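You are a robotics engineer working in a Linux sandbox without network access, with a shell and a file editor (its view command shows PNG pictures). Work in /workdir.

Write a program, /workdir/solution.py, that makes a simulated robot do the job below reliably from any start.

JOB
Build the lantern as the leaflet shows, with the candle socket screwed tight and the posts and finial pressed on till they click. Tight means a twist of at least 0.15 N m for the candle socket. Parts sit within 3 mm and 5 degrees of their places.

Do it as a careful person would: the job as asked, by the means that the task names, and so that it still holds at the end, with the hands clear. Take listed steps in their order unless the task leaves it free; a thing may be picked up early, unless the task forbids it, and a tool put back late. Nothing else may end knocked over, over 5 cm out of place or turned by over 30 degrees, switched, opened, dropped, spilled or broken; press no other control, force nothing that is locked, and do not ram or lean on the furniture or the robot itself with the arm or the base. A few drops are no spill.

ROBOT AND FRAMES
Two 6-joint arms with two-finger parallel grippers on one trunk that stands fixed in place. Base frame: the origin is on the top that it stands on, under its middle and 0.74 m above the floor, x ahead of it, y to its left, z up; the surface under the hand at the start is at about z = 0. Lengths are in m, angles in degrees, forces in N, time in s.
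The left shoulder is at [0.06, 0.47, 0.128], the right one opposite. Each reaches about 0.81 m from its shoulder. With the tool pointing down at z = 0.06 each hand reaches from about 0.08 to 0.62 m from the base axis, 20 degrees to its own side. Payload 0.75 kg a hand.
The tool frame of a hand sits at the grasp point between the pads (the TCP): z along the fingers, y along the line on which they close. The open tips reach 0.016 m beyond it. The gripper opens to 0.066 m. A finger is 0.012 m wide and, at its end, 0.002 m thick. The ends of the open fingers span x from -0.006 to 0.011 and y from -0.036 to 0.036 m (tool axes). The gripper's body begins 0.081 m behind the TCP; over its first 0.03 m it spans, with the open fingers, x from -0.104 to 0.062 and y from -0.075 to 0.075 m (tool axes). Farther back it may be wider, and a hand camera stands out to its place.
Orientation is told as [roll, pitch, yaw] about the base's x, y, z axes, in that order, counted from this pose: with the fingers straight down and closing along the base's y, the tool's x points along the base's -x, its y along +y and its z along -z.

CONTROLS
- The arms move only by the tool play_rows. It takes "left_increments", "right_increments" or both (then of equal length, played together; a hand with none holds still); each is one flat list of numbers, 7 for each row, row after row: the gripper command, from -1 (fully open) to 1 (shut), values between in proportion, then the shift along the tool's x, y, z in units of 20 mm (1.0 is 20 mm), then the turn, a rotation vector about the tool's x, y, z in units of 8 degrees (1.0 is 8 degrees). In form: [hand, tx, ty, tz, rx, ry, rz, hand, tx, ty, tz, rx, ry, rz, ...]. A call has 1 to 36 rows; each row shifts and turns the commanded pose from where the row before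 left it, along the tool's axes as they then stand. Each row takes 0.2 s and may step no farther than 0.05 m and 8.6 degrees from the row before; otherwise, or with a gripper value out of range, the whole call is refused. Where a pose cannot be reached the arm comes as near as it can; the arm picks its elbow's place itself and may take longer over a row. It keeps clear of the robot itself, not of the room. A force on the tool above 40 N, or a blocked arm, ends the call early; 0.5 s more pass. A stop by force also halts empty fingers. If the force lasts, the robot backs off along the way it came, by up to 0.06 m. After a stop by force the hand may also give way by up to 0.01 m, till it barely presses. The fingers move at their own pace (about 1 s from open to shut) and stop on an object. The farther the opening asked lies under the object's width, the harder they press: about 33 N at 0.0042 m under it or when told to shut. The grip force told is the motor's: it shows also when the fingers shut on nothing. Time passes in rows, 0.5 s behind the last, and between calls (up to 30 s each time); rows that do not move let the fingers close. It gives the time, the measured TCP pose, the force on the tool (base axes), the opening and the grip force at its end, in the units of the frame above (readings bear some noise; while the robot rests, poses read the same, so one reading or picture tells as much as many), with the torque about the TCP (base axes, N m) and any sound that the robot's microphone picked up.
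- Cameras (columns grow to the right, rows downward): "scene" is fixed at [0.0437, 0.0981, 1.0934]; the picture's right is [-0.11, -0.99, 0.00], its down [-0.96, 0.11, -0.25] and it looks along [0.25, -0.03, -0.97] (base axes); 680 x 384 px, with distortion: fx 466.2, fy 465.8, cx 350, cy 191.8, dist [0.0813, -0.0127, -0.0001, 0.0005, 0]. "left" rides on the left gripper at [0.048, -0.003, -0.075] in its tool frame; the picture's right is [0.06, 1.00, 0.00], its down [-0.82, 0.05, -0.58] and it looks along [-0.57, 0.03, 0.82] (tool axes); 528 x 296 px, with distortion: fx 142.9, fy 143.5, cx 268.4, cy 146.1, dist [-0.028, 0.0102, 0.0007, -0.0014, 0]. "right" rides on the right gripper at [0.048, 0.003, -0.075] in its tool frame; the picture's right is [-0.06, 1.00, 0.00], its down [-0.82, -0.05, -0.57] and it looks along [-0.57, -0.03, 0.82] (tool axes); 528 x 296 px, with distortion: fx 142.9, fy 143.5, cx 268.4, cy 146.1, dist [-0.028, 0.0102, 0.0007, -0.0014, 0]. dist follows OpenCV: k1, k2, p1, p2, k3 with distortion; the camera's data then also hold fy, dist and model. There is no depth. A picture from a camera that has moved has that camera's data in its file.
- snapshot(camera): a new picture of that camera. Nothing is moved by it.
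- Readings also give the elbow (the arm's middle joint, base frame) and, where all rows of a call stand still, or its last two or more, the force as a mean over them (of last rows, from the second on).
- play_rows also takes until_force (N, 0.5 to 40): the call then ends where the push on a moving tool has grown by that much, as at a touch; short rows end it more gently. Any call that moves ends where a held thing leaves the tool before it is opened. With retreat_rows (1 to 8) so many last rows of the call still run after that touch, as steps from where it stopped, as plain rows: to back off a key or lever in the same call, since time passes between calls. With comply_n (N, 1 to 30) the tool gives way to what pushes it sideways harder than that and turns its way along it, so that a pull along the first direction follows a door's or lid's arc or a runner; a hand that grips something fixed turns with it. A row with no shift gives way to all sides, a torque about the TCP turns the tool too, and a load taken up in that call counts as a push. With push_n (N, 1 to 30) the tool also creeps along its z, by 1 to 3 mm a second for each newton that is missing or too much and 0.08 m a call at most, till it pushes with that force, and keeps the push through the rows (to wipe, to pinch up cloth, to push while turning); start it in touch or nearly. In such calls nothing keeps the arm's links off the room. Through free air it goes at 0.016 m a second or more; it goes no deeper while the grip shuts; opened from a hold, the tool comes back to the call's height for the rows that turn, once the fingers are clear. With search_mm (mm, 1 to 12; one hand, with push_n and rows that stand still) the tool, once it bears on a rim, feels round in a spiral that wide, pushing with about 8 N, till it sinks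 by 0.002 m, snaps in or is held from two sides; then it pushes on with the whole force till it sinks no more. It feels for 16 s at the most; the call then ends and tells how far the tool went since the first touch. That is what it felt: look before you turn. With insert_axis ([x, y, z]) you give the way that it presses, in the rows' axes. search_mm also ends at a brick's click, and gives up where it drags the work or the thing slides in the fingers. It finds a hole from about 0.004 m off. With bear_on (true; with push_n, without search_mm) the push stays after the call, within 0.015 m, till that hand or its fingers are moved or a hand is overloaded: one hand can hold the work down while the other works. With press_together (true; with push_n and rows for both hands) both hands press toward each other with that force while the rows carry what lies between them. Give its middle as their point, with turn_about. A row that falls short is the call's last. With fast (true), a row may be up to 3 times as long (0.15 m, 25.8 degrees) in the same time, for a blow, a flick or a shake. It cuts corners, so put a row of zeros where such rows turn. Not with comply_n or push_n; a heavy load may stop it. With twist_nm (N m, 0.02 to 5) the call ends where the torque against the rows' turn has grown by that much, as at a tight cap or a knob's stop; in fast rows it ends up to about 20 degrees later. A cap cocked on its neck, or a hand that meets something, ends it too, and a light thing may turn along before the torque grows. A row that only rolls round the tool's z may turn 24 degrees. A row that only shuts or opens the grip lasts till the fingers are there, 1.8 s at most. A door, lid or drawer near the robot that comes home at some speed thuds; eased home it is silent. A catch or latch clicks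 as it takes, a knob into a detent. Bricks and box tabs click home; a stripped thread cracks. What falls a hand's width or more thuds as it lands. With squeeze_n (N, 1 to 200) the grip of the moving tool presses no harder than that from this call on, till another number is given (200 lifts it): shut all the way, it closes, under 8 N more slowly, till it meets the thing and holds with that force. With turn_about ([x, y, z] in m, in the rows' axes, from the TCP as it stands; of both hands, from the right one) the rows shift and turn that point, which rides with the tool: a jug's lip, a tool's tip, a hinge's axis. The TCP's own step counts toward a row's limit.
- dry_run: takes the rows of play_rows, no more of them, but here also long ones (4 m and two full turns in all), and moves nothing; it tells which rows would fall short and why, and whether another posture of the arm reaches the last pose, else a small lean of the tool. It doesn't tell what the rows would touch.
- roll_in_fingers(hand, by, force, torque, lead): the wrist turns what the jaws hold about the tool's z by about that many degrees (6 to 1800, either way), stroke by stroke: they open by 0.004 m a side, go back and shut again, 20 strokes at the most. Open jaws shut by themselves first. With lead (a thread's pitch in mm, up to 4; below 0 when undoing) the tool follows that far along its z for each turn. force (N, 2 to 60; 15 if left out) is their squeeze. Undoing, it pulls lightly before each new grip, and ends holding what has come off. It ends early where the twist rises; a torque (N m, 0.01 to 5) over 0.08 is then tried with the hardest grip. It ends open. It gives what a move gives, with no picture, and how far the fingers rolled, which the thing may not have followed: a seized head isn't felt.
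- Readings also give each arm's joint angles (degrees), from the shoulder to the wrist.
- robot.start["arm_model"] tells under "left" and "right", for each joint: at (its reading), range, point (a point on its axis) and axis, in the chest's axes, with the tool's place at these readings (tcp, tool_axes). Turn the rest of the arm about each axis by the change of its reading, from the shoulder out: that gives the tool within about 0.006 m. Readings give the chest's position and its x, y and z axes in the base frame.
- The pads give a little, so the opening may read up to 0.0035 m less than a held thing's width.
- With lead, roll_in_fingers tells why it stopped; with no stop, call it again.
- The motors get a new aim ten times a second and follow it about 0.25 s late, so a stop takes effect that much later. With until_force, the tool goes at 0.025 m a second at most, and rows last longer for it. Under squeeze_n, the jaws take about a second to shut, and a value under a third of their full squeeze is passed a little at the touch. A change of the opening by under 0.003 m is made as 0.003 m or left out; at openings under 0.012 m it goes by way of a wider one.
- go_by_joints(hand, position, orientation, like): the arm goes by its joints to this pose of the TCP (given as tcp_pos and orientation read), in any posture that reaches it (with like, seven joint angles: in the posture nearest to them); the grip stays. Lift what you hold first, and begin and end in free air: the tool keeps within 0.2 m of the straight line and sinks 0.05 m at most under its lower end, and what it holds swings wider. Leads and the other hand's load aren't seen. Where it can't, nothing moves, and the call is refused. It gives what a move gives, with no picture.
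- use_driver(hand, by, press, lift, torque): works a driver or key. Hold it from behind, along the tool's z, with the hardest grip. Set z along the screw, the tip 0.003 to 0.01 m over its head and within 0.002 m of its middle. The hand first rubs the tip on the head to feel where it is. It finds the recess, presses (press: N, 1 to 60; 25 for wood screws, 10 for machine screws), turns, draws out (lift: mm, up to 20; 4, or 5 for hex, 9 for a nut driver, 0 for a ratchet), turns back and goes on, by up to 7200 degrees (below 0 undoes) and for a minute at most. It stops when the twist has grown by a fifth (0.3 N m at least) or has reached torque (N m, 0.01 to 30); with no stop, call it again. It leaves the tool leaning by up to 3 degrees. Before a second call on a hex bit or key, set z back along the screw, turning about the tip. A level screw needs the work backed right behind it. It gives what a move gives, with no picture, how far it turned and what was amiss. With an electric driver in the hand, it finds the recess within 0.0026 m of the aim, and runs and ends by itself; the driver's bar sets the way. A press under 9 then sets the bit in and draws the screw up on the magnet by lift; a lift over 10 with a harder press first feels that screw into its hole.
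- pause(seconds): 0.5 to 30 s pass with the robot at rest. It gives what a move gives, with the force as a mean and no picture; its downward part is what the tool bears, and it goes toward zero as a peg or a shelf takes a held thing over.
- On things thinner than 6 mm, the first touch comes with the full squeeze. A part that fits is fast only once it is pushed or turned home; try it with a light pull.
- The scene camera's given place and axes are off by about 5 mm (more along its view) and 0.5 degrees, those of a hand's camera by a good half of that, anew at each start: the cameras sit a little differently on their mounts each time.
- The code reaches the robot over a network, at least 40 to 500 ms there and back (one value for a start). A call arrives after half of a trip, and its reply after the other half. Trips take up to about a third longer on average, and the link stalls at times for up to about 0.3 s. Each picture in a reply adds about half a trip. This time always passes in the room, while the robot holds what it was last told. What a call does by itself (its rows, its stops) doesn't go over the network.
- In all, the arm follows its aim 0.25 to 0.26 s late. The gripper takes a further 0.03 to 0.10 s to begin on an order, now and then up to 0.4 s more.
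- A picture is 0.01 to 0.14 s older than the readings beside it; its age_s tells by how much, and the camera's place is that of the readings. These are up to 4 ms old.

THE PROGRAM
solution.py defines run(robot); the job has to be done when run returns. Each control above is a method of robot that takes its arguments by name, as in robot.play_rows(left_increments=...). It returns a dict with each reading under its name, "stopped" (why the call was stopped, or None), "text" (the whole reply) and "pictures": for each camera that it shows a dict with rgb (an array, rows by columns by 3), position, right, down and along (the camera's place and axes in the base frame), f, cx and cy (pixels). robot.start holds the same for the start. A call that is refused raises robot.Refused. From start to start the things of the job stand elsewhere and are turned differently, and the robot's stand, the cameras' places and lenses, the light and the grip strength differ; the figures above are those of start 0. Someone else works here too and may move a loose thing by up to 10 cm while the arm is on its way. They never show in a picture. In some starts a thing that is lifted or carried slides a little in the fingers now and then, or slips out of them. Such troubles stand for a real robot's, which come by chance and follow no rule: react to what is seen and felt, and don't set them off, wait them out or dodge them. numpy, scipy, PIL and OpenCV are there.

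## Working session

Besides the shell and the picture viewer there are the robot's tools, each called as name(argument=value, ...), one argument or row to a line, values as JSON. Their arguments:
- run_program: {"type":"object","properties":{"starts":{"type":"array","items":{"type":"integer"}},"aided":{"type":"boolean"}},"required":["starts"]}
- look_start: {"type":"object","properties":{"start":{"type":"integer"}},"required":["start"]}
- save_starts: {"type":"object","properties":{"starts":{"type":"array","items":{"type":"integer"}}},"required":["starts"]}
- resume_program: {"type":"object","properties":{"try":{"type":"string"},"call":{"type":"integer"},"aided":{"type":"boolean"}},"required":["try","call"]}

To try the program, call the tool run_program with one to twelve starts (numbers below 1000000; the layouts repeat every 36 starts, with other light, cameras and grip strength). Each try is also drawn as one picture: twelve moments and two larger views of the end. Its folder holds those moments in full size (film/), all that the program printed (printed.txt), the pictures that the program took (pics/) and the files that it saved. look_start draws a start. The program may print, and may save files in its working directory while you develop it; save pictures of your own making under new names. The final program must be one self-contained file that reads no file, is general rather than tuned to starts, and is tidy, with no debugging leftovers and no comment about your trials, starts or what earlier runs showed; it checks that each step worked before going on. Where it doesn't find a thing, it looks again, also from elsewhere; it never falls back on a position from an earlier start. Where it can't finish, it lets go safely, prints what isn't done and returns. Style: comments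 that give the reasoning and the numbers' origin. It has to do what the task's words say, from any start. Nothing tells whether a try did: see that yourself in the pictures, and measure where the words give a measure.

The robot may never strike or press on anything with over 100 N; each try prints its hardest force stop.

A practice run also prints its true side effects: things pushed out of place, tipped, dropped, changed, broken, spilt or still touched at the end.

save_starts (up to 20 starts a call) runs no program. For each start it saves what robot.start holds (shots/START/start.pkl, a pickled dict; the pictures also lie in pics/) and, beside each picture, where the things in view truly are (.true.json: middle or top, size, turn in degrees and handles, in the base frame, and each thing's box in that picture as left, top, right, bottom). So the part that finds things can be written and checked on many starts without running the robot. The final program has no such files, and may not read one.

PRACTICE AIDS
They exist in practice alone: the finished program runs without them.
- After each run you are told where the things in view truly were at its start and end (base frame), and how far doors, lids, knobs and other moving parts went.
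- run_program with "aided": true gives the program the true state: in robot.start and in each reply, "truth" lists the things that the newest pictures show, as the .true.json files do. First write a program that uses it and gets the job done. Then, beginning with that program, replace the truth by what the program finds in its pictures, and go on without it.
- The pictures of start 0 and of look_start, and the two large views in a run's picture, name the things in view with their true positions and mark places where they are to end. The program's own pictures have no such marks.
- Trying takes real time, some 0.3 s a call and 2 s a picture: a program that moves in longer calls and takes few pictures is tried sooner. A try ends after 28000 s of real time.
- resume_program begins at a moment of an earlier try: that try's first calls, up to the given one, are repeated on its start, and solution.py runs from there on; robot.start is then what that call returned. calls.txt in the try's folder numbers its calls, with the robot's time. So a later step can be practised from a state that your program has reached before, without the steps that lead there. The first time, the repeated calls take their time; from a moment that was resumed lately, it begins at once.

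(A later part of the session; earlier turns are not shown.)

```bash
cd /workdir; cat src/30_vision.py
```

```text
# ---------------------------------------------------------------------------------- pictures

class Picture:
    def __init__(self, camera, data):
        self.camera = camera
        left, _, right = np.linalg.svd(np.array([data["right"], data["down"], data["along"]]).T)
        self.given = pose(data["position"], left @ right)
        self.focal = np.array([data["f"], data.get("fy", data["f"])])
        self.centre = np.array([data["cx"], data["cy"]])
        self.dist = np.array(data.get("dist", [0] * 5), float)
        self.rgb = np.asarray(data["rgb"], np.float32)
        self.light = (self.rgb / 255) ** 2.2    # a blurred edge is symmetric in light, not in levels
        self.size = np.array(self.rgb.shape[1::-1])
        self.tint = self.tints(0.6)

    def tints(self, blur):
        """The three colour measures of the palette. Their steps across an edge do not depend on the
        light's strength or cast; the 12 keeps the grain of dark pixels from counting as colour."""
        r, g, b = np.moveaxis(np.log(cv2.GaussianBlur(self.rgb, (0, 0), blur) + 12), 2, 0)
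        return np.dstack([g, r - g, g - b])

    def pixels(self, points):
        """Where points given in the camera's frame show."""
        x, y = np.moveaxis(points[..., :2] / np.maximum(points[..., 2:], 1e-3), -1, 0)
        r2 = np.minimum(x * x + y * y, 6)
        k1, k2, p1, p2, k3 = self.dist
        gain = 1 + r2 * (k1 + r2 * (k2 + r2 * k3))
        return np.stack([x * gain + 2 * p1 * x * y + p2 * (r2 + 2 * x * x),
                         y * gain + p1 * (r2 + 2 * y * y) + 2 * p2 * x * y], -1) * self.focal + self.centre

    def rays(self, pixels):
        """Unit directions of pixels, in the camera's frame."""
        matrix = np.array([[self.focal[0], 0, self.centre[0]], [0, self.focal[1], self.centre[1]], [0, 0, 1]])
        flat = cv2.undistortPointsIter(np.asarray(pixels, float).reshape(-1, 1, 2), matrix, self.dist,
                                       None, None, (cv2.TERM_CRITERIA_COUNT, 12, 0)).reshape(-1, 2)
        return unit(np.c_[flat, np.ones(len(flat))])

    def inside(self, pixels, margin=4):
        return ((pixels > margin) & (pixels < self.size - 1 - margin)).all(axis=-1)


def sample(image, pixels, mode=cv2.INTER_LINEAR):
    """Values of an image at a two-dimensional array of pixels."""
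    return cv2.remap(image, pixels.astype(np.float32), None, mode, borderMode=cv2.BORDER_REPLICATE)


def step_tests():
    """For each pair of materials, the weights that turn the colour step between them into 1 and no
    step into 0 (Fisher's discriminant), and whether the two differ enough to tell its sign."""
    step = MEANS[:, None] - MEANS[None]
    covariance = np.eye(3) * (SPREADS[:, None] ** 2 + SPREADS[None] ** 2)[..., None]
    covariance[0] += np.outer(SHADE, SHADE)
    covariance[1:, 0] += np.outer(SHADE, SHADE)
    weights = np.linalg.solve(covariance, step[..., None])[..., 0]
    distinct = (weights * step).sum(axis=2)
    signed = distinct > 1.6**2
    # Shade only darkens, so the candle's top is the brighter even against things of nearly its colour.
    top, alike = MATERIALS.index("lit wax"), [MATERIALS.index("table"), MATERIALS.index("wax")]
    signed[top, alike] = signed[alike, top] = True
    return weights / np.maximum(distinct, 1e-6)[..., None], signed


STEP_WEIGHTS, STEP_SIGNED = step_tests()


def first_hits(scene, eye, rays, shrink=0.0):
    """Distance to and material of what each ray meets first among (shape, pose) pairs."""
    depth, material = np.full(len(rays), np.inf), np.zeros(len(rays), int)
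    for shape, frame in scene:
        offset = frame[:3, 3] - eye
        near = np.flatnonzero(np.linalg.norm(np.cross(rays, offset), axis=1) < shape.radius)
        if len(near):
            d, m = shape.cast(-offset @ frame[:3, :3], rays[near] @ frame[:3, :3], shrink)
            closer = d < depth[near]
            depth[near[closer]], material[near[closer]] = d[closer], m[closer]
    return depth, material


def hidden(scene, eye, points, margin=0.01):
    """The share of some points that lie more than a margin behind something."""
    depth = first_hits(scene, eye, unit(points - eye))[0]
    return np.sum(depth < np.linalg.norm(points - eye, axis=1) - margin) / max(len(points), 1)


class Edges:
    """The edges that a picture should show of some shapes that move as one, with the colour step
    expected at each. The parts are (shape, pose on the frame) pairs; they may hide each other."""
    SIDE = 1.25     # px to either side of an edge at which its colours are read: just past the blur

    def __init__(self, picture, camera, parts, frame, scene, margin=4):
        self.picture = picture
        eye, outlines = camera[:3, 3], []
        scene = scene + [(shape, frame @ local) for shape, local in parts]
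        for index, (shape, local) in enumerate(parts):
            seen_from = carry(inverse(frame @ local), eye)
            step = 2.5 * max(np.linalg.norm(seen_from) - shape.radius / 2, 0.07) / picture.focal[0]
            points, along, lines = shape.outline(seen_from, step)
            outlines.append((carry(local, points), along @ local[:3, :3].T, lines * len(parts) + index))
        self.local, self.along, self.line = map(np.concatenate, zip(*outlines))
        self.project(camera, frame)
        self.keep(picture.inside(self.pixel, margin) & (self.seen[:, 2] > 0.015) & (self.stretch > 0.25))
        if len(self):
            rays = carry(frame, self.local) - eye
            self.keep(first_hits(scene, eye, unit(rays), 0.3 * MM)[0] > np.linalg.norm(rays, axis=1))
        self.signed, self.weights = np.zeros(len(self), bool), np.zeros((len(self), 3))
        self.crease, self.between = self.signed, np.zeros((len(self), 2), int)
        if len(self):
            sides = np.vstack([self.pixel + self.SIDE * self.normal, self.pixel - self.SIDE * self.normal])
            a, b = first_hits(scene, eye, picture.rays(sides) @ camera[:3, :3].T)[1].reshape(2, -1)
            self.signed, self.weights, self.crease = STEP_SIGNED[a, b], STEP_WEIGHTS[a, b], a == b
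            self.between = np.c_[a, b]
            usable = np.zeros(len(self), bool)
            for index, (shape, _) in enumerate(parts):
                vague = [MATERIALS.index("robot")] + [kind for kind in shape.materials if MATERIALS[kind] in MOTLEY]
                usable |= ((self.line % len(parts) == index) & np.isin(self.between, shape.materials).any(axis=1)
                           & ~np.isin(self.between, vague).any(axis=1) & (shape.creases | ~self.crease))
            self.keep(usable)

    def __len__(self):
        return len(self.local)

    def keep(self, which):
        for name, value in list(vars(self).items()):
            if isinstance(value, np.ndarray):
                setattr(self, name, value[which])

    def worth(self):
        """What each point counts. Those on one line err alike, so a line counts as six at most."""
        return np.minimum(6 / np.bincount(self.line)[self.line], 1)

    def project(self, camera, frame):
        """Pixels and normals of the edges, and how the pixels move with a twist of the shape."""
        relative = inverse(camera) @ frame
        self.seen = carry(relative, self.local)
        self.pixel = self.picture.pixels(self.seen)
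        slope = np.stack([self.picture.pixels(self.seen + 1e-5 * axis) - self.pixel
                          for axis in camera[:3, :3]], axis=2) / 1e-5
        arm = self.local @ frame[:3, :3].T
        self.motion = np.concatenate([slope, np.cross(arm[:, None], slope)], axis=2)
        tangent = np.einsum("nij,nj->ni", slope, self.along @ frame[:3, :3].T)
        self.stretch = np.linalg.norm(tangent, axis=1) * self.seen[:, 2] / self.picture.focal[0]
        self.normal = unit(tangent)[:, ::-1] * (-1, 1)

    def response(self, tint, pixels, side):
        """How much of the expected step shows (1 is all) for rows of trial pixels, one per edge."""
        step = sample(tint, pixels + side * self.normal) - sample(tint, pixels - side * self.normal)
        # Where the sign is unknown, a step of a fifth in brightness or a tenth in hue counts in full.
        plain = np.linalg.norm(step * (5, 10, 8), axis=2)
        return np.where(self.signed, (step * self.weights).sum(axis=2), plain)

    def score(self, tint, pixels, side):
        full = np.where(self.signed, 1.0, np.where(self.crease, 0.3, 0.7)) * self.worth()
        return np.clip(self.response(tint, pixels, side), -0.3, 1) @ full / full.sum()

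    def likeness(self, tint, covered, pixels, side, strict):
        """A score for a search far and wide. If it is strict, both sides of an edge must also have their
        materials' colours. The tint is taken against the table's; covered pixels count as a miss."""
        merit = np.clip(self.response(tint, pixels, side), 0, 1)
        for sign, material in zip((1, -1), self.between.T) if strict else ():
            # The blur mixes about a quarter of the other side in.
            spread = np.hypot(SPREADS[material], 0.25 * (MEANS[self.between[:, 0]] - MEANS[self.between[:, 1]]))
            off = (sample(tint, pixels + sign * side * self.normal) - MEANS[material]) / spread
            shade = SHADE / spread * (material == 0)[:, None]
            explained = np.maximum((off * shade).sum(axis=2), 0) ** 2 / (1 + np.square(shade).sum(axis=1))
            merit *= np.clip(1.5 - (np.square(off).sum(axis=2) - explained) / 10, 0, 1)
        counts = np.where(self.crease, 0.3, 1)
        return (merit * (sample(covered, pixels, cv2.INTER_NEAREST) == 0)) @ counts / counts.sum()

    def measure(self, reach):
        """Offset in px of each edge along its normal, to a fraction of a pixel, and the trust in it."""
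        offsets = np.arange(-reach - 0.75, reach + 0.76, 0.25)
        line = self.pixel + offsets[:, None, None] * self.normal
        across = 0.7 * self.normal[:, ::-1] * (1, -1)
        light = sum(sample(self.picture.light, line + k * across, cv2.INTER_CUBIC) for k in (-1, 0, 1)) / 3
        slope = np.linalg.norm(light[4:] - light[:-4], axis=2)
        levels = 255 * np.maximum(light, 0) ** (1 / 2.2)
        contrast = np.linalg.norm(levels[5:-1] - levels[1:-5], axis=2)
        peak = (slope[1:-1] >= slope[:-2]) & (slope[1:-1] > slope[2:])
        offsets = offsets[3:-3]
        trust = np.clip(self.response(self.picture.tint, line[3:-3], self.SIDE) / 0.6, 0, 1) * peak
        trust *= np.clip(contrast / 8, 0, 1)        # the grain alone makes slopes of 2 to 4 levels
        best = (trust * np.sqrt(contrast) * np.exp(-(offsets[:, None] / reach) ** 2)).argmax(axis=0)
        each = np.arange(len(self))
        before, top, after = (slope[best + k, each] for k in range(3))
        fine = 0.125 * (before - after) / np.minimum(before - 2 * top + after, -1e-9)
        return offsets[best] + np.clip(fine, -0.2, 0.2), trust[best, each]


# ---------------------------------------------------------------------------------- what is where

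# Between flat pads a part can slide along them and swivel, but hardly anything else.
SLIDING = np.array([1 * MM, 0.1 * MM, 1 * MM, 0.1 * DEG, 1.0 * DEG, 0.1 * DEG])
MATCH = 0.55        # the share of its edges that must match for a thing to count as seen


def seen(share):
    return share is not None and share >= MATCH


class Body:
    """A thing with a pose relative to its parent: the table (None), a hand, or another body."""

    def __init__(self, name, shape, block, rests, turned=False, slender=False, wobble=0.15, rough=0):
        self.name, self.shape, self.block = name, shape, block
        self.rests = rests      # the poses in which it can lie, each with the turn after which it repeats
        self.turned = turned    # whether it is round where it is gripped
        self.slender = slender  # whether the hand that holds it sees it end-on
        self.wobble = wobble    # how far, in degrees, it can rock between the pads
        self.rough = rough      # how far, in mm, it may differ from its shape with all that is on it
        self.parent, self.local = None, None        # no pose until it is found
        self.haze = Shape()     # the room to keep out of until then
        self.fast = False       # whether it has become one with its parent

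    @property
    def known(self):
        return self.local is not None and (not isinstance(self.parent, Body) or self.parent.known)

    @property
    def large(self):
        return self.shape.radius > 0.07 and not self.slender

    @property
    def root(self):
        return self.parent.root if isinstance(self.parent, Body) else self

    @property
    def give(self):
        """The ways in which it can move unseen, each by about a millimetre."""
        if self.parent in HANDS:
            return SLIDING + self.wobble * DEG * np.array([0, 0, 0, 1, 0, 1])
        if self.slender and self.parent and not self.parent.rough:
            return doubt(0.3, 0.1, 0.2, 1)      # in the lantern's grooves
        return doubt(1, 1, 1) if self.parent else doubt(1, 0, 0.1 / self.shape.radius, 0)


class World:
    """A Kalman filter over the poses of the things and the errors of arms and cameras."""
    # Joint offsets that turn the hand by the told 2 to 6 degrees; the wrist's are the largest.
    OFFSET = np.array([1.0, 0.8, 0.8, 2.2, 1.5, 2.2]) * DEG
    # Each arm as a whole also stands a few millimetres off its told place.
    FOOT = np.array([4 * MM, 3 * MM, 2 * MM, 0.25 * DEG, 0.25 * DEG, 0.05 * DEG])
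    # What fixed offsets do not explain (sag and play); it is forgotten as the arm moves on.
    PLAY = np.array([0.7 * MM] * 3 + [0.2 * DEG] * 3)
    MOUNT = np.array([3 * MM] * 3 + [0.3 * DEG] * 3)
    SCENE = np.array([5 * MM, 5 * MM, 10 * MM] + [0.5 * DEG] * 3)

    def __init__(self, start):
        self.state, self.spread = np.zeros(0), np.zeros((0, 0))
        self.bodies = {}
        self.random = np.random.default_rng(0)
        self.offset, self.foot, self.play, self.mount, self.seat, self.joints, self.width = ({} for _ in range(7))
        for hand in HANDS:
            self.offset[hand], self.foot[hand] = self.grow(self.OFFSET), self.grow(self.FOOT)
            self.play[hand], self.mount[hand] = self.grow(self.PLAY), self.grow(self.MOUNT)
            self.seat[hand] = inverse(read_pose(start, hand)) @ Picture(hand, start["pictures"][hand]).given
            self.joints[hand] = solve(hand, read_pose(start, hand))
            self.width[hand] = start[hand + "_width"]
        self.mount["scene"], self.slack = self.grow(self.SCENE), self.grow(np.zeros(6))
        self.seat["scene"] = Picture("scene", start["pictures"]["scene"]).given
        self.stand, self.limbs = stand_shape(), limb_shapes()
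        self.barred = {hand: [] for hand in HANDS}      # joints to which an arm would not go

    def grow(self, sigma):
        count = len(self.state)
        self.state, self.spread = np.pad(self.state, (0, 6)), np.pad(self.spread, (0, 6))
        self.spread[count:, count:] = np.diag(np.square(sigma))
        return slice(count, count + 6)

    def add(self, name, shape, *rests, **traits):
        self.bodies[name] = Body(name, shape, self.grow(np.zeros(6)), rests, **traits)
        return self.bodies[name]

    def save(self):
        return self.state.copy(), self.spread.copy(), [(body, body.parent, body.local) for body in self.bodies.values()]

    def restore(self, saved):
        self.state, self.spread = saved[0].copy(), saved[1].copy()
        for body, parent, local in saved[2]:
            body.parent, body.local = parent, local

    def put(self, body, local, sigma, parent=None):
        """Starts a body's pose afresh."""
        body.local, body.parent = local, parent
        self.spread[body.block], self.spread[:, body.block] = 0, 0
        self.loosen(body, sigma)

    def spot(self, body, frame, sigma, camera):
        """Starts a body's pose afresh, on the table where a camera shows it. If that camera is off,
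        the body is off with it."""
        self.put(body, frame, sigma)
        camera = self.camera(camera)
        slopes, ray = self.relative((frame, 0), camera)[:3], frame[:3, 3] - camera[0][:3, 3]
        change = np.eye(len(self.state))
        change[body.block][:3] -= slopes - np.outer(ray / ray[2], slopes[2])
        self.spread = change @ self.spread @ change.T

    def loosen(self, body, sigma):
        """Allows for a shift and a turn, in the parent's axes; what a hand holds turns about the grip."""
        root = (lever(body.local[:3, 3]) if body.parent in HANDS else np.eye(6)) * sigma
        self.spread[body.block, body.block] += root @ root.T

    def read_joints(self, hand, joints):
        kept = np.exp(-np.abs(joints - self.joints[hand]).sum() / (40 * DEG))
        self.joints[hand], block = joints, self.play[hand]
        self.state[block] *= kept
        self.spread[block] *= kept
        self.spread[:, block] *= kept
        self.spread[block, block] += np.diag(self.PLAY**2) * (1 - kept**2)

    def footing(self, hand):
        return nudged(pose(SHOULDER[hand]), self.state[self.foot[hand]]) @ pose(-SHOULDER[hand])

    def locate(self, thing):
        """True pose of a body, a hand's tool or the table, and how it twists with the state."""
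        slopes = np.zeros((6, len(self.state)))
        if thing is None:
            return np.eye(4), slopes
        if thing in HANDS:
            joints = self.joints[thing] + self.state[self.offset[thing]]
            tool = self.footing(thing) @ forward(thing, joints)
            slopes[:, self.offset[thing]], slopes[:, self.play[thing]] = jacobian(thing, joints), np.eye(6)
            slopes[:, self.foot[thing]] = lever(tool[:3, 3] - SHOULDER[thing])
            return nudged(tool, self.state[self.play[thing]]), slopes
        return self.riding(thing.parent, thing.local, thing.block)

    def riding(self, parent, local, block):
        carrier, slopes = self.locate(parent)
        frame = carrier @ local
        slopes = lever(frame[:3, 3] - carrier[:3, 3]) @ slopes
        slopes[:, block] += both(carrier[:3, :3])
        return frame, slopes

    def camera(self, name):
        block = self.mount[name]
        return self.riding(name if name in HANDS else None, nudged(self.seat[name], self.state[block]), block)

    def pose(self, thing):
        return self.locate(thing)[0]

    def relative(self, thing, other):
        """Slopes of one (pose, slopes) pair's twist against another's, in the base frame's axes."""
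        return thing[1] - lever(thing[0][:3, 3] - other[0][:3, 3]) @ other[1]

    def hand_over(self, body, parent, sigma):
        """Gives a body a new parent where it now is; sigma is how far it may shift as that happens."""
        own, carrier = self.locate(body), self.locate(parent)
        change = np.eye(len(self.state))
        change[body.block] = both(carrier[0][:3, :3].T) @ self.relative(own, carrier)
        self.spread = change @ self.spread @ change.T
        body.local, body.parent = inverse(carrier[0]) @ own[0], parent
        self.loosen(body, sigma)

    def clasp(self, body, hand, grip):
        """Gives a body to the hand that has shut on it. The pads centre it and square it to
        themselves, to within its wobble; along them it stays where it was seen to be."""
        before, meant = inverse(self.pose(hand)) @ self.pose(body), inverse(grip)
        rolled = np.zeros(6)
        if body.turned:
            meant = meant @ pose(axes=turn(2, spin_of(meant[:3, :3].T @ before[:3, :3])[2]))
            rolled[3:] = meant[:3, 2] * 1.5 * DEG
        off = before @ inverse(meant)
        self.put(body, pose(off[:3, 3] * (1, 0, 1), turn(1, spin_of(off[:3, :3])[1])) @ meant, np.zeros(6), hand)
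        self.loosen(body, body.give)
        rolled = lever(body.local[:3, 3]) @ rolled
        self.spread[body.block, body.block] += np.outer(rolled, rolled)

    def correct(self, change):
        self.state += change
        for body in self.bodies.values():
            if body.local is not None:
                body.local = nudged(body.local, change[body.block])

    def joints_for(self, hand, tool):
        """The joint readings at which the tool truly has this pose."""
        play, tool = self.state[self.play[hand]], np.array(tool)
        tool[..., :3, :3] = spin(-play[3:]) @ tool[..., :3, :3]
        tool[..., :3, 3] -= play[:3]
        return solve(hand, inverse(self.footing(hand)) @ tool) - self.state[self.offset[hand]]

    def bars(self, hand, joints):
        """Which of some rows of joints lie near those to which the arm would not go."""
        return (np.abs(joints[..., None, :] - np.reshape(self.barred[hand], (-1, 6))).max(axis=-1) < 12 * DEG).any(axis=-1)

    def links(self, hand, joints):
        return self.footing(hand) @ links(hand, joints + self.state[self.offset[hand]])

    def arm(self, hand, joints):
        """An arm's parts as (shape, pose) pairs."""
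        return list(zip((*self.limbs, hand_shape(round(self.width[hand], 3))), self.links(hand, joints)))

    def load(self, hand):
        return next((body for body in self.bodies.values() if body.parent == hand and body.local is not None), None)

    def lost(self):
        return [body for body in self.bodies.values() if not body.known]

    def family(self, body, local=np.eye(4)):
        """A body and all that rides on it, each with its pose on that body."""
        return [(body, local)] + [member for child in self.bodies.values() if child.parent is body and child.local is not None
                                  for member in self.family(child, local @ child.local)]

    def scene(self, arms=HANDS, without=()):
        """All that can hide or hinder something, as (shape, pose) pairs."""
        things = [(body.shape, self.pose(body)) if body.known else (body.haze, np.eye(4))
                  for body in self.bodies.values() if body not in without]
        for hand in arms:
            things += self.arm(hand, self.joints[hand])
        return things + [(self.stand, np.eye(4))]

    def search(self, edges, covariance):
        """The twist within the uncertainty at which the edges match best. Wide steps on a blurred
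        picture come first, then ever finer ones round the best trials."""
        values, vectors = np.linalg.eigh(covariance)
        root = vectors * np.sqrt(np.maximum(values, 0))
        motion = edges.motion @ root
        wander = np.sqrt(np.square(motion).sum(axis=(1, 2)).mean())
        if wander < 0.7:
            return np.zeros(6)
        best, scale = np.zeros((1, 6)), 1.3
        while True:
            count = int(np.clip(60 * wander**2, 300, 5000)) if len(best) == 1 else 500
            trials = best[np.arange(count) % len(best)] + scale * self.random.normal(size=(count, 6))
            trials = np.vstack([best, trials])
            coarse = scale * wander > 3
            tint = edges.picture.tints(1.2) if coarse else edges.picture.tint
            pixels = edges.pixel + np.einsum("nij,tj->tni", motion, trials)
            merit = edges.score(tint, pixels, 2.0 if coarse else edges.SIDE) - 0.008 * np.square(trials).sum(axis=1)
            best = trials[np.argsort(-merit)[:10]]
            scale *= 0.5
            if scale * wander < 0.3:
                return root @ best[0]

    def slacken(self, body, camera, rough):
        """Allows for what one view gets wrong. A camera that sees its own hand's load end-on is not
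        to be trusted on how that has slid or swivelled between the pads."""
        root = np.diag(rough * doubt(1, 0.3, 0.5))
        if body.parent == camera and body.slender:
            root = both(self.pose(camera)[:3, :3]) @ lever(body.local[:3, 3]) * SLIDING * 3
        self.state[self.slack], self.spread[self.slack], self.spread[:, self.slack] = 0, 0, 0
        self.spread[self.slack, self.slack] = root @ root.T

    def observe(self, picture, body, whole=False, least=MATCH, arms=HANDS):
        """Fits a body's edges to a picture and, if they match, lets the filter learn from it. What
        is fast on it counts too, and with whole also what stands loose on it. Returns the share of
        edges that matched, or None if too little of the body is in view."""
        def view():
            camera, own = self.camera(picture.camera), self.locate(body)
            slopes = self.relative(own, camera)
            slopes[:, self.slack] = np.eye(6)
            return camera[0], nudged(own[0], self.state[self.slack]), slopes

        def visible(camera, frame):
            return Edges(picture, camera, [(member.shape, local) for member, local in parts], frame,
                         self.scene(arms, [member for member, _ in parts]))

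        rough = max(body.rough, whole)
        parts = [(member, local) for member, local in self.family(body) if member is body or member.fast or rough]
        self.slacken(body, picture.camera, rough)
        camera, frame, slopes = view()
        edges = visible(camera, frame)
        if np.sum(~edges.crease) < 10:
            return None
        saved = self.save()
        covariance = slopes @ self.spread @ slopes.T + 1e-13 * np.eye(6)
        edges.keep(self.random.permutation(len(edges))[:150])
        total = self.spread @ slopes.T @ np.linalg.solve(covariance, self.search(edges, covariance))
        self.correct(total)
        camera, frame, slopes = view()
        edges = visible(camera, frame)
        share = 0.0
        for reach in (2.5, 2.0, 1.5, 1.5) if np.sum(~edges.crease) >= 10 else ():
            offset, trust = edges.measure(reach)
            rows = np.einsum("ni,nij->nj", edges.normal, edges.motion)
            covariance = slopes @ self.spread @ slopes.T + 1e-13 * np.eye(6)
            # An edge point is good to 0.3 px and the shapes to 0.15 mm; 40 points count at most.
            trust = trust * np.where(edges.crease, 0.4, 1)
            worth = trust * edges.worth()
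            weight = worth / (0.3**2 + (0.15 * MM * picture.focal[0] / edges.seen[:, 2]) ** 2) / max(1, worth.sum() / 40)
            twist = np.zeros(6)
            for _ in range(4):
                robust = weight / (1 + ((offset - rows @ twist) / (0.25 * reach)) ** 2)
                information = rows.T @ (robust[:, None] * rows)
                pull = np.linalg.solve(np.eye(6) + information @ covariance,
                                       rows.T @ (robust * (offset + rows @ slopes @ total)))
                twist = covariance @ pull - slopes @ total
            change = self.spread @ slopes.T @ pull - total
            total = total + change
            self.correct(change)
            share = np.average((np.abs(offset - rows @ twist) < 0.8) & (trust > 0.35), weights=edges.worth() * ~edges.crease)
            camera, frame, slopes = view()
            edges.project(camera, frame)
        # A fit over 6 sigma from what was known is taken for a false match.
        if share < least or pull @ covariance @ pull > 36:
            self.restore(saved)
            return min(share, 0.99 * least)
        gain = self.spread @ slopes.T
        self.spread = self.spread - gain @ np.linalg.solve(np.eye(6) + information @ covariance, information) @ gain.T
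        self.spread = (self.spread + self.spread.T) / 2
        return share

    def track(self, picture, body, jump, whole=False):
        """Observes a body that may have jumped by so many times its give. The wider search finds
        false matches more easily, so it only counts where it is clearly the better."""
        before = self.save()
        share = self.observe(picture, body, whole)
        if share is None or share > 0.8:
            return share
        after = self.save()
        self.restore(before)
        self.loosen(body, jump * body.give)
        least = max(0.65, share + 0.17)
        wider = self.observe(picture, body, whole, least)
        if wider is None or wider < least:
            self.restore(after)
            return share
        return wider


def read_pose(reply, hand):
    axes = Rotation.from_euler("xyz", reply[hand + "_orientation"], degrees=True).as_matrix()
    return pose(reply[hand + "_tcp_pos"], axes @ FINGERS_DOWN)
```

View /workdir/v/a.png

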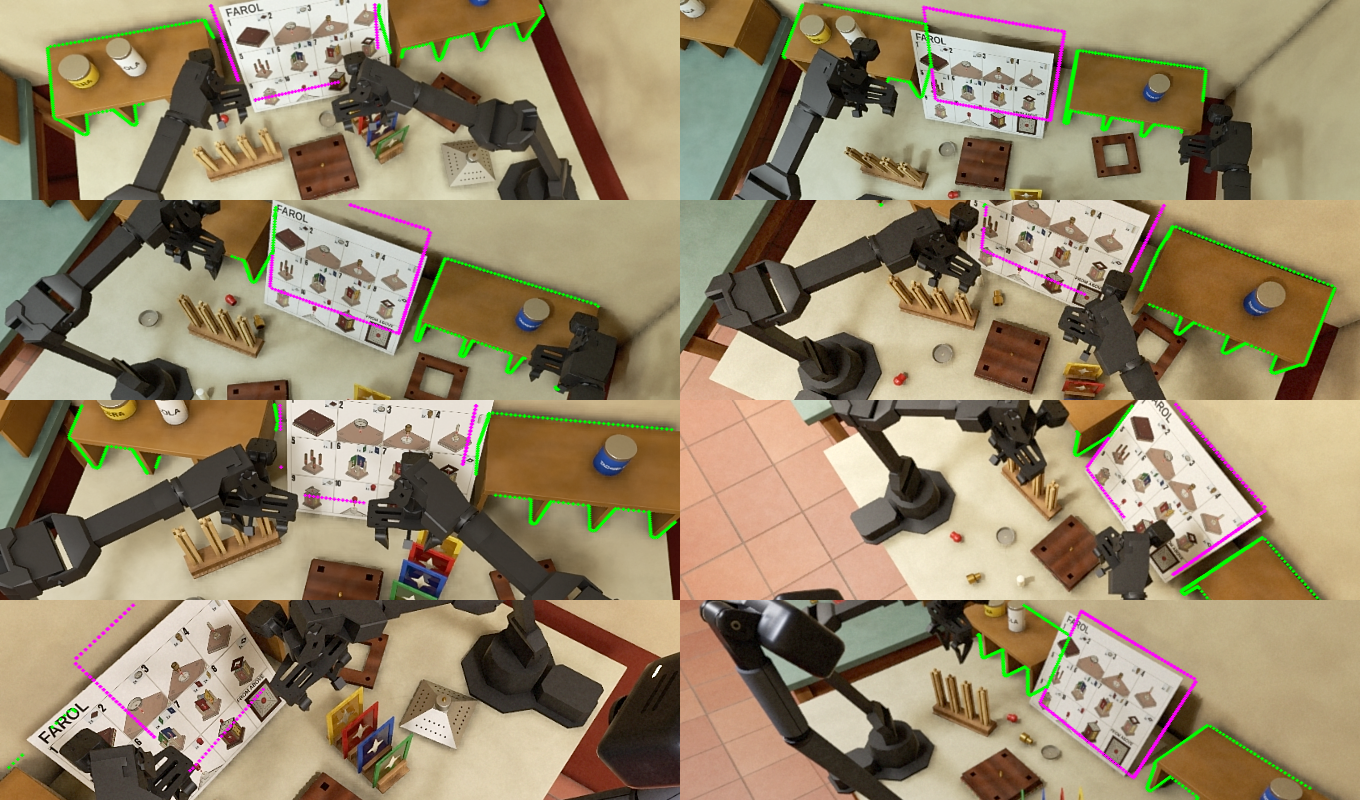

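```bash
cd /workdir; cat lk.py; cat src/dev.py; cat nt.sh; cat dev_env.py
```

```text
# python3 lk.py RUN n1,n2,... body1,body2 [box] [b]
from dev_env import *
exec(open('src/dev.py').read())
def load(run,n,after=False):
    class R:
        start=pickle.load(open(run+'/start.pkl','rb'));Refused=Exception
    job=Job(R);cam,data,S,T=pickle.load(open(run+'/looks/%03d.pkl'%n,'rb'))
    if after and os.path.exists(run+'/looks/%03d_after.pkl'%n): S=pickle.load(open(run+'/looks/%03d_after.pkl'%n,'rb'))
    restore(job,S);DEV['truth']=T;DEV['job']=job;return job,Picture(cam,data),T
def loadcp(run,i):
    class R:
        start=pickle.load(open(run+'/start.pkl','rb'));Refused=Exception
    job=Job(R);restore(job,pickle.load(open(run+'/cp_%d.pkl'%i,'rb')));return job
def rundir(x): return 'runs/%s_start%s'%tuple(x.split('_')) if '_' in x else sorted(_g.glob('runs/%s*'%x))[0]
def body(w,n): return next(b for k,b in w.bodies.items() if k.replace(' pane','').replace(' ','')==n)
import glob as _g
if __name__=='__main__':
    ims=[];box=int(sys.argv[4]) if len(sys.argv)>4 else 0
    items=[x.split(':') if ':' in x else (sys.argv[1],x) for x in sys.argv[2].split(',')];N=len(items);cols=min(N,4 if N in(4,7,8) else 3)
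    for r,n in items:
        job,pic,T=load(rundir(r),int(n),not(len(sys.argv)>5 and sys.argv[5]=='b'));w=job.world
        B=[body(w,b) for b in sys.argv[3].split(',') if b!='-']
        s=max(1,min(6,(1500//cols)//box)) if box else (2 if N<3 else 1)
        im=draw(w,pic,[b for b in B if b.known] if '-' not in sys.argv[3] else [],s=s,box=False,flip=False)
        if box:
            b=B[-1];c=pic.pixels(carry(inverse(w.camera(pic.camera)[0])@w.pose(b),b.shape.corners.mean(0)))
            x0,y0=np.clip(c-box/2,0,pic.size-box).astype(int);im=im[y0*s:(y0+box)*s,x0*s:(x0+box)*s]
        ims.append(im[::-1,::-1] if pic.camera!='scene' else im)
    mont(ims,'v/a.png',cols=cols if box else 1 if N<3 else 2,s=1,labels=[n for r,n in items])
# ======== DEV HOOKS ========
import pickle, os, time, json, builtins, traceback
SHORT={'lantern base':'base','drip dish':'dish','lantern candle':'candle','candle socket':'socket','roof finial':'finial','tin roof':'roof','top frame':'frame','post holder':'holder','pane holder':'rack','grooved post':'post'}
DEV=dict(n=0,k=0,truth=None,t=0,known={})
np.set_printoptions(linewidth=200,suppress=True,precision=1)
INRUN='/runs/' in os.getcwd()
def print(*a,**k):
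    k.pop('flush',None)
    if INRUN:
        with open('log.txt','a') as f: builtins.print(*a,file=f,**k)
    else: builtins.print(*a,**k)
def note(*a):
    print(*a)
    if INRUN:
        with open('notes.txt','a') as f: builtins.print('t%.0f #%d k%d'%(DEV['t'],DEV['n'],DEV['k']),*a,file=f)
class Spy:
    def __init__(s,robot): s.r=robot;s.start=robot.start;s.Refused=robot.Refused
    def __getattr__(s,name):
        def f(**k):
            DEV['n']+=1
            r=getattr(s.r,name)(**k)
            if 'truth' in r: DEV['truth']=r['truth']
            if name!='snapshot':
                DEV['t']=r['time']
                h=k.get('hand') or ('left' if 'left_increments' in k else 'right')
                o={a:(np.round(b,2).tolist() if isinstance(b,list) else b) for a,b in k.items() if 'incre' not in a and a!='hand'}
                extra={a:b for a,b in r.items() if not any(t in a for t in('tcp_pos','orientation','force','torque','width','joint','elbow','chest','text','time','truth','pictures','stopped','stops so'))}
                line='  #%d t%.0f %s r%d %s F%s w%.1f %s %s'%(DEV['n'],r['time'],h[0],len(k.get(h+'_increments',[]))//7,o or '',np.round(r.get(h+'_mean force',r[h+'_contact_force'])).astype(int),r[h+'_width']*1e3,(r['stopped'] or '').split(';')[0].replace('stopped in ','').replace('the ',''),extra or '')
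                if 'twist_nm' in k: line+=' Mz %.2f'%r[h+'_ft_torque'][2]
                hard=(r['stopped'] and not ('asked' in r['stopped'])) or extra.keys()-{'heard'} or (r.get('heard') and 'snap' not in str(r.get('heard')))
                (note if hard else print)(line)
                with open('texts.txt','a') as t: t.write('#%d %s\n%s\n'%(DEV['n'],name,r['text']))
            return r
        return f
def state_of(job):
    w=job.world;nm=lambda p:p if p is None or isinstance(p,str) else '@'+p.name
    return dict(state=w.state.copy(),spread=w.spread.copy(),bodies={k:(nm(b.parent),b.local,b.fast) for k,b in w.bodies.items()},joints=dict(w.joints),width=dict(w.width),
      arms={k:dict(getattr(job.arms,k)) for k in('aim','opening')},n=DEV['n'],k=DEV['k'],sides=job.sides,confirmed={b.name:v for b,v in job.eyes.confirmed.items()})
def restore(job,S):
    w=job.world;w.state,w.spread=S['state'].copy(),S['spread'].copy();w.joints.update(S['joints']);w.width.update(S['width'])
    for k,(p,l,f) in S['bodies'].items(): b=w.bodies[k];b.parent=w.bodies[p[1:]] if p and p[0]=='@' else p;b.local=l;b.fast=f
    for k,v in S['arms'].items(): getattr(job.arms,k).update(v)
    job.sides=S['sides'];job.eyes.confirmed={w.bodies[k]:S['confirmed'][k] if isinstance(S['confirmed'],dict) else 0 for k in S['confirmed']}
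    DEV['n'],DEV['k']=S['n'],S['k']
def wrap(cls,name):
    def deco(g):
        f=getattr(cls,name);setattr(cls,name,lambda self,*a,**k:g(f,self,*a,**k))
    return deco
def twist_txt(a,b): return '[%.1f %.1f %.1f]mm [%.1f %.1f %.1f]d'%(*(a[:3,3]-b[:3,3])/MM,*spin_of(a[:3,:3]@b[:3,:3].T)/DEG)
lean=lambda T:int(round(np.arccos(np.clip(-T[2,2],-1,1))/DEG*(1 if T[2,0]<=1e-6 else -1)))
def truths():
    T=DEV['truth'] or [];return list(T.values()) if isinstance(T,dict) else T
def short_of(t): return SHORT.get(t['name'],t['name'])
MID=dict(base=26,dish=6,socket=19.5,candle=30.5,post=63.5,frame=6.5,roof=39.5,finial=17,holder=12,rack=17)
def centre(w,b): return carry(w.pose(b),[0,0,MID.get(b.name.split()[0],64)*MM])
def truth_of(w,b):
    c=[t for t in truths() if short_of(t)==b.name.rstrip(' 1234')]
    return min(c,key=lambda t:np.linalg.norm(t['centre']-centre(w,b))) if c else None
def err_txt(job,b):
    w=job.world
    if not b.known or not job.base.known: return ''
    t=truth_of(w,b)
    if t is None: return ''
    if b.name!='base':
        e=centre(w,b)-t['centre'];B=DEV['known'].get('base')
        if B is not None and np.linalg.norm(B-t['centre'])<.4: e=e-(centre(w,job.base)-B)
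    else: DEV['known']['base']=np.array(t['centre']);e=centre(w,b)-t['centre']
    return 'E[%.1f %.1f %.1f]'%tuple(e/MM)
if INRUN:
  @wrap(Eyes,'snapshot')
  def _(f,self,camera):
    data=self.arms.call('snapshot',camera=camera)
    if data.get('heard') or DEV['k']==0: note('snapshot keys',list(data),data.get('heard'),data['text'][-200:] if DEV['k'] else '')
    picture=Picture(camera,data['pictures'][camera])
    if camera in HANDS: self.world.read_joints(camera,solve(camera,picture.given@inverse(self.world.seat[camera])))
    DEV['k']+=1;os.makedirs('looks',exist_ok=True)
    pickle.dump((camera,data['pictures'][camera],state_of(DEV['job']),data.get('truth')),open('looks/%03d.pkl'%DEV['k'],'wb'))
    for t in truths():
        n=short_of(t)
        if n in('base','holder','rack'):
            old=DEV['known'].get(n+'_');DEV['known'][n+'_']=(np.array(t['centre']),t['yaw'])
            if old and (np.linalg.norm(old[0]-t['centre'])>.0035 or abs(old[1]-t['yaw'])>2.5): note('   TRUE MOVE',n,(t['centre']-old[0])/MM,t['yaw']-old[1])
    return picture
  @wrap(Eyes,'look')
  def _(f,self,camera,*bodies,**k):
    w=self.world;before={b:(b.local.copy()) for b in bodies if b is not None and b.local is not None}
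    r=f(self,camera,*bodies,**k)
    print('  look%d %s'%(DEV['k'],camera[0]),' '.join('%s:%.2f(%.1f %.1fd)%s'%(b.name.replace(' pane','').replace(' ',''),v,miss(before[b],b.local)[0]/MM,miss(before[b],b.local)[1]/DEG,err_txt(DEV['job'],b)) for b,v in r.items() if b in before and v is not None and b.local is not None))
    pickle.dump(state_of(DEV['job']),open('looks/%03d_after.pkl'%DEV['k'],'wb'))
    return r
  @wrap(Search,'place')
  def _(f,self,area,*a,**k):
    t=time.process_time();r=f(self,area,*a,**k);b=self.body;T=truth_of(self.world,b) if r else None
    e=np.linalg.norm((centre(self.world,b)-T['centre'])[:2])/MM if T else -1
    (note if (e>32 and r) or (r and DEV.get('step') and self.picture.camera=='scene') else print)('  search',b.name,self.picture.camera,'k%d'%DEV['k'],r,'m%.2f'%(self.merit(1) if r else 0),'err %.0f'%e,'%.0fs'%(time.process_time()-t))
    return r
  @wrap(Eyes,'find')
  def _(f,self,body): print(' FIND',body.name);return f(self,body)
  for _n in('travel','slide'):
    @wrap(Arms,_n)
    def _(f,self,hand,tool,*a,**k):
        n0=DEV['n'];r=f(self,hand,tool,*a,**k)
        if DEV['n']>n0: print('     err',twist_txt(self.world.pose(hand),tool))
        return r
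  @wrap(Arms,'sink')
  def _(f,self,*a):
    r=f(self,*a);(note if r>5.5*MM else print)('   short %.1f'%(r/MM));return r
  @wrap(Job,'take')
  def _(f,self,part,how,plan):
    print('TAKE',part.name,plan.hand,'lean',lean(self.world.pose(part)@plan.grip),'cost %.1f'%plan.cost);return f(self,part,how,plan)
  @wrap(Job,'set_down')
  def _(f,self,part,how,carrier,place):
    (print if carrier else note)('SET',part.name,'on',carrier and carrier.name,'lean',lean(self.world.pose(carrier)@place@inverse(part.local)));return f(self,part,how,carrier,place)
  @wrap(Job,'astray')
  def _(f,self,part,carrier,place):
    r=f(self,part,carrier,place)
    if r!=DEV.get('ast') and (DEV.get('ast') is None or abs(r-DEV['ast'])>1e-5): print('   astray %.1f'%(r/MM),twist_txt(self.world.pose(part),self.world.pose(carrier)@place)) if r<.05 else 0
    DEV['ast']=r;return r
  @wrap(Job,'sweep')
  def _(f,self): r=f(self);print('SWEEP',r[0],r[2]/DEG);return r
  @wrap(Job,'recover')
  def _(f,self,trouble,regrip): note('TROUBLE',trouble,'regrip' if regrip else '');return f(self,trouble,regrip)
  def run(robot):
    robot=Spy(robot);first=0;me=os.getcwd().split('start')[-1].split('_')[0]
    R=json.load(open('/workdir/resume.json')) if os.path.exists('/workdir/resume.json') and robot.start['time']>0 else None
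    if R: robot.start=pickle.load(open('/workdir/runs/%s/start.pkl'%R[0],'rb'))
    job=DEV['job']=Job(robot)
    if R: restore(job,pickle.load(open('/workdir/runs/%s/cp_%d.pkl'%tuple(R),'rb')));first=R[1]+1
    pickle.dump(dict(robot.start),open('start.pkl','wb'))
    try:
      for i,(name,step) in list(enumerate(job.steps()))[first:]:
        DEV['step']=i
        if not job.attempt(step): note('GAVE UP',name);builtins.print('GAVE UP',name);break
        pickle.dump(state_of(job),open('cp_%d.pkl'%i,'wb'));note('== %d'%i,name,'cpu %.0f'%time.process_time())
        if os.path.exists('/workdir/STOP'): break
      job.finish()
    except Exception: note('CRASH',traceback.format_exc());builtins.print('CRASH')
    job.eyes.snapshot('scene')
#!/bin/bash
# nt.sh RUN : compact notes
for d in runs/$1_*; do echo "--- $d"; grep -v "k1   search" $d/notes.txt | sed -E 's/^t([0-9]+) #([0-9]+) k([0-9]+) +/\1 #\2 k\3 /; s/ cpu [0-9]+//; s/== ([0-9]+) .*/=\1/' | awk '/ =[0-9]+$/{printf "%s(t%s) ",$4,$1; e=1; next} {if(e)print ""; e=0; print substr($0,1,170)} END{print ""}'; done
import glob as _g, pickle, sys, time
for _f in sorted(_g.glob('/workdir/src/[0-9]*.py')): exec(compile(open(_f).read(),_f,'exec'))
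from mont import mont
from tr import truth,start
np.set_printoptions(linewidth=200,suppress=True,precision=4)
def draw(W,pic,bodies,s=3,crop=None,gamma=0.8,scene=None,flip=True,box=False):
    im=cv2.resize((255*(pic.rgb/255.)**gamma).astype(np.uint8),None,fx=s,fy=s,interpolation=cv2.INTER_CUBIC)
    allp=[]
    for b in bodies:
        if b.local is None: continue
        e=Edges(pic,W.camera(pic.camera)[0],[(b.shape,np.eye(4))],W.pose(b),scene or W.scene())
        for u,sg,cr in zip(e.pixel,e.signed,e.crease):
            cv2.circle(im,tuple(np.round(((u+0.5)*s-0.5)*8).astype(int)),9,(0,255,0) if sg else (0,255,255) if cr else (255,0,255),-1,cv2.LINE_AA,3);allp.append(u)
    if box and allp:
        c=(np.min(allp,0)+np.max(allp,0))/2;x0,y0=np.clip(c-box/2,0,pic.size-box).astype(int);crop=(x0,y0,x0+box,y0+box)
    if crop: im=im[crop[1]*s:crop[3]*s,crop[0]*s:crop[2]*s]
    return im[::-1,::-1] if flip and pic.camera!='scene' else im

def qof(r,h): return np.radians(np.array(r[h+'_joint angles'])[[0,1,3,4,5,6]])
SHORT={'lantern base':'base','drip dish':'dish','lantern candle':'candle','candle socket':'socket','roof finial':'finial','tin roof':'roof','top frame':'frame','post holder':'holder','pane holder':'rack','grooved post':'post'}
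def shape_of(n):
    if n.startswith('post'): return post_shape()
    if n in('red','green','blue','yellow'): return pane_shape(n)
    return globals()[n+'_shape']()
def true_poses(T):
    if isinstance(T,dict): T=list(T.values())
    out={};k=0
    for t in T:
        n=SHORT.get(t['name'],t['name'].split()[0]);c=np.array(t['centre']);R=turn(2,t['yaw']*DEG);z0=t['foot_top_z'][0]
        if n in('tack','leaflet') or n not in list(SHORT.values())+['red','green','blue','yellow']: continue
        if n=='post': n='post%d'%k;k+=1;z0+=0.014
        if n in('socket','finial'):
            R=turn(2,t['yaw']*DEG+LYING[n])@turn(1,t['tilt']*DEG);out[n]=pose(c-R[:,2]*t['size'][2]/2,R)
        else: out[n]=pose([c[0],c[1],z0],R)
    C=[out[k] for k in('green','blue','red','yellow') if k in out]
    if 'rack' not in out and len(C)==4: out['rack']=pose(np.mean([c[:3,3] for c in C],0)*(1,1,0),C[0][:3,:3])
    P=[out['post%d'%i] for i in range(k)]
    if 'holder' not in out and k==4: out['holder']=pose(np.mean([c[:3,3] for c in P],0)*(1,1,0),turn(2,heading(P[3][:3,3]-P[0][:3,3])))
    if 'holder' in out and k<4:
        for i in range(4): out['post%d'%i]=out['holder']@pose([POST_SLOTS[i],0,0.024])
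    return out
LYING={'socket':np.pi,'finial':np.pi}
def true_world(S,T,sig=(.5*MM,.5*MM,.3*MM,.1*DEG,.1*DEG,.4*DEG)):
    W=World(S)
    for n,P in true_poses(T).items(): W.put(W.add(n,shape_of(n)),P,sig)
    return W
def set_arm(W,r,pic=None):
    for h in HANDS:
        P=read_pose(r,h)
        if pic is not None and pic.camera==h: P=pic.given@inverse(W.seat[h])
        W.read_joints(h,solve(h,P));W.width[h]=r[h+'_width']
def add_furniture(W,pic=None):
    b=W.add('shelves',shelves_shape());l=W.add('leaflet',leaflet_shape())
    if pic is None: return
    def scan(body,frames,sig):
        best=(-1,None)
        for F in frames:
            W.put(body,F,sig);e=Edges(pic,W.camera('scene')[0],[(body.shape,np.eye(4))],F,W.scene())
            if len(e)<30: continue
            e.keep(np.random.permutation(len(e))[:200])
            g=np.arange(-.026,.027,.002);tr=np.array([(x,y,0,0,0,0) for x in g for y in g])
            s=e.score(pic.tint,e.pixel+np.einsum('nij,tj->tni',e.motion,tr),1.25)
            if s.max()>best[0]: best=(s.max(),nudged(F,tr[s.argmax()]))
        W.put(body,best[1],sig);return best[0]
    a=scan(l,[pose([x,y,0],turn(2,a*DEG)@turn(1,30*DEG)) for x in np.arange(.35,.61,.05) for y in np.arange(-.05,.26,.05) for a in(-3,0,3)],[.003,.003,0,0,0,.02])
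    c=scan(b,[pose([x,y,0]) for x in(.49,.54,.59) for y in np.arange(-.05,.21,.05)],[.003,.003,0,0,0,0])
    return a,c
```

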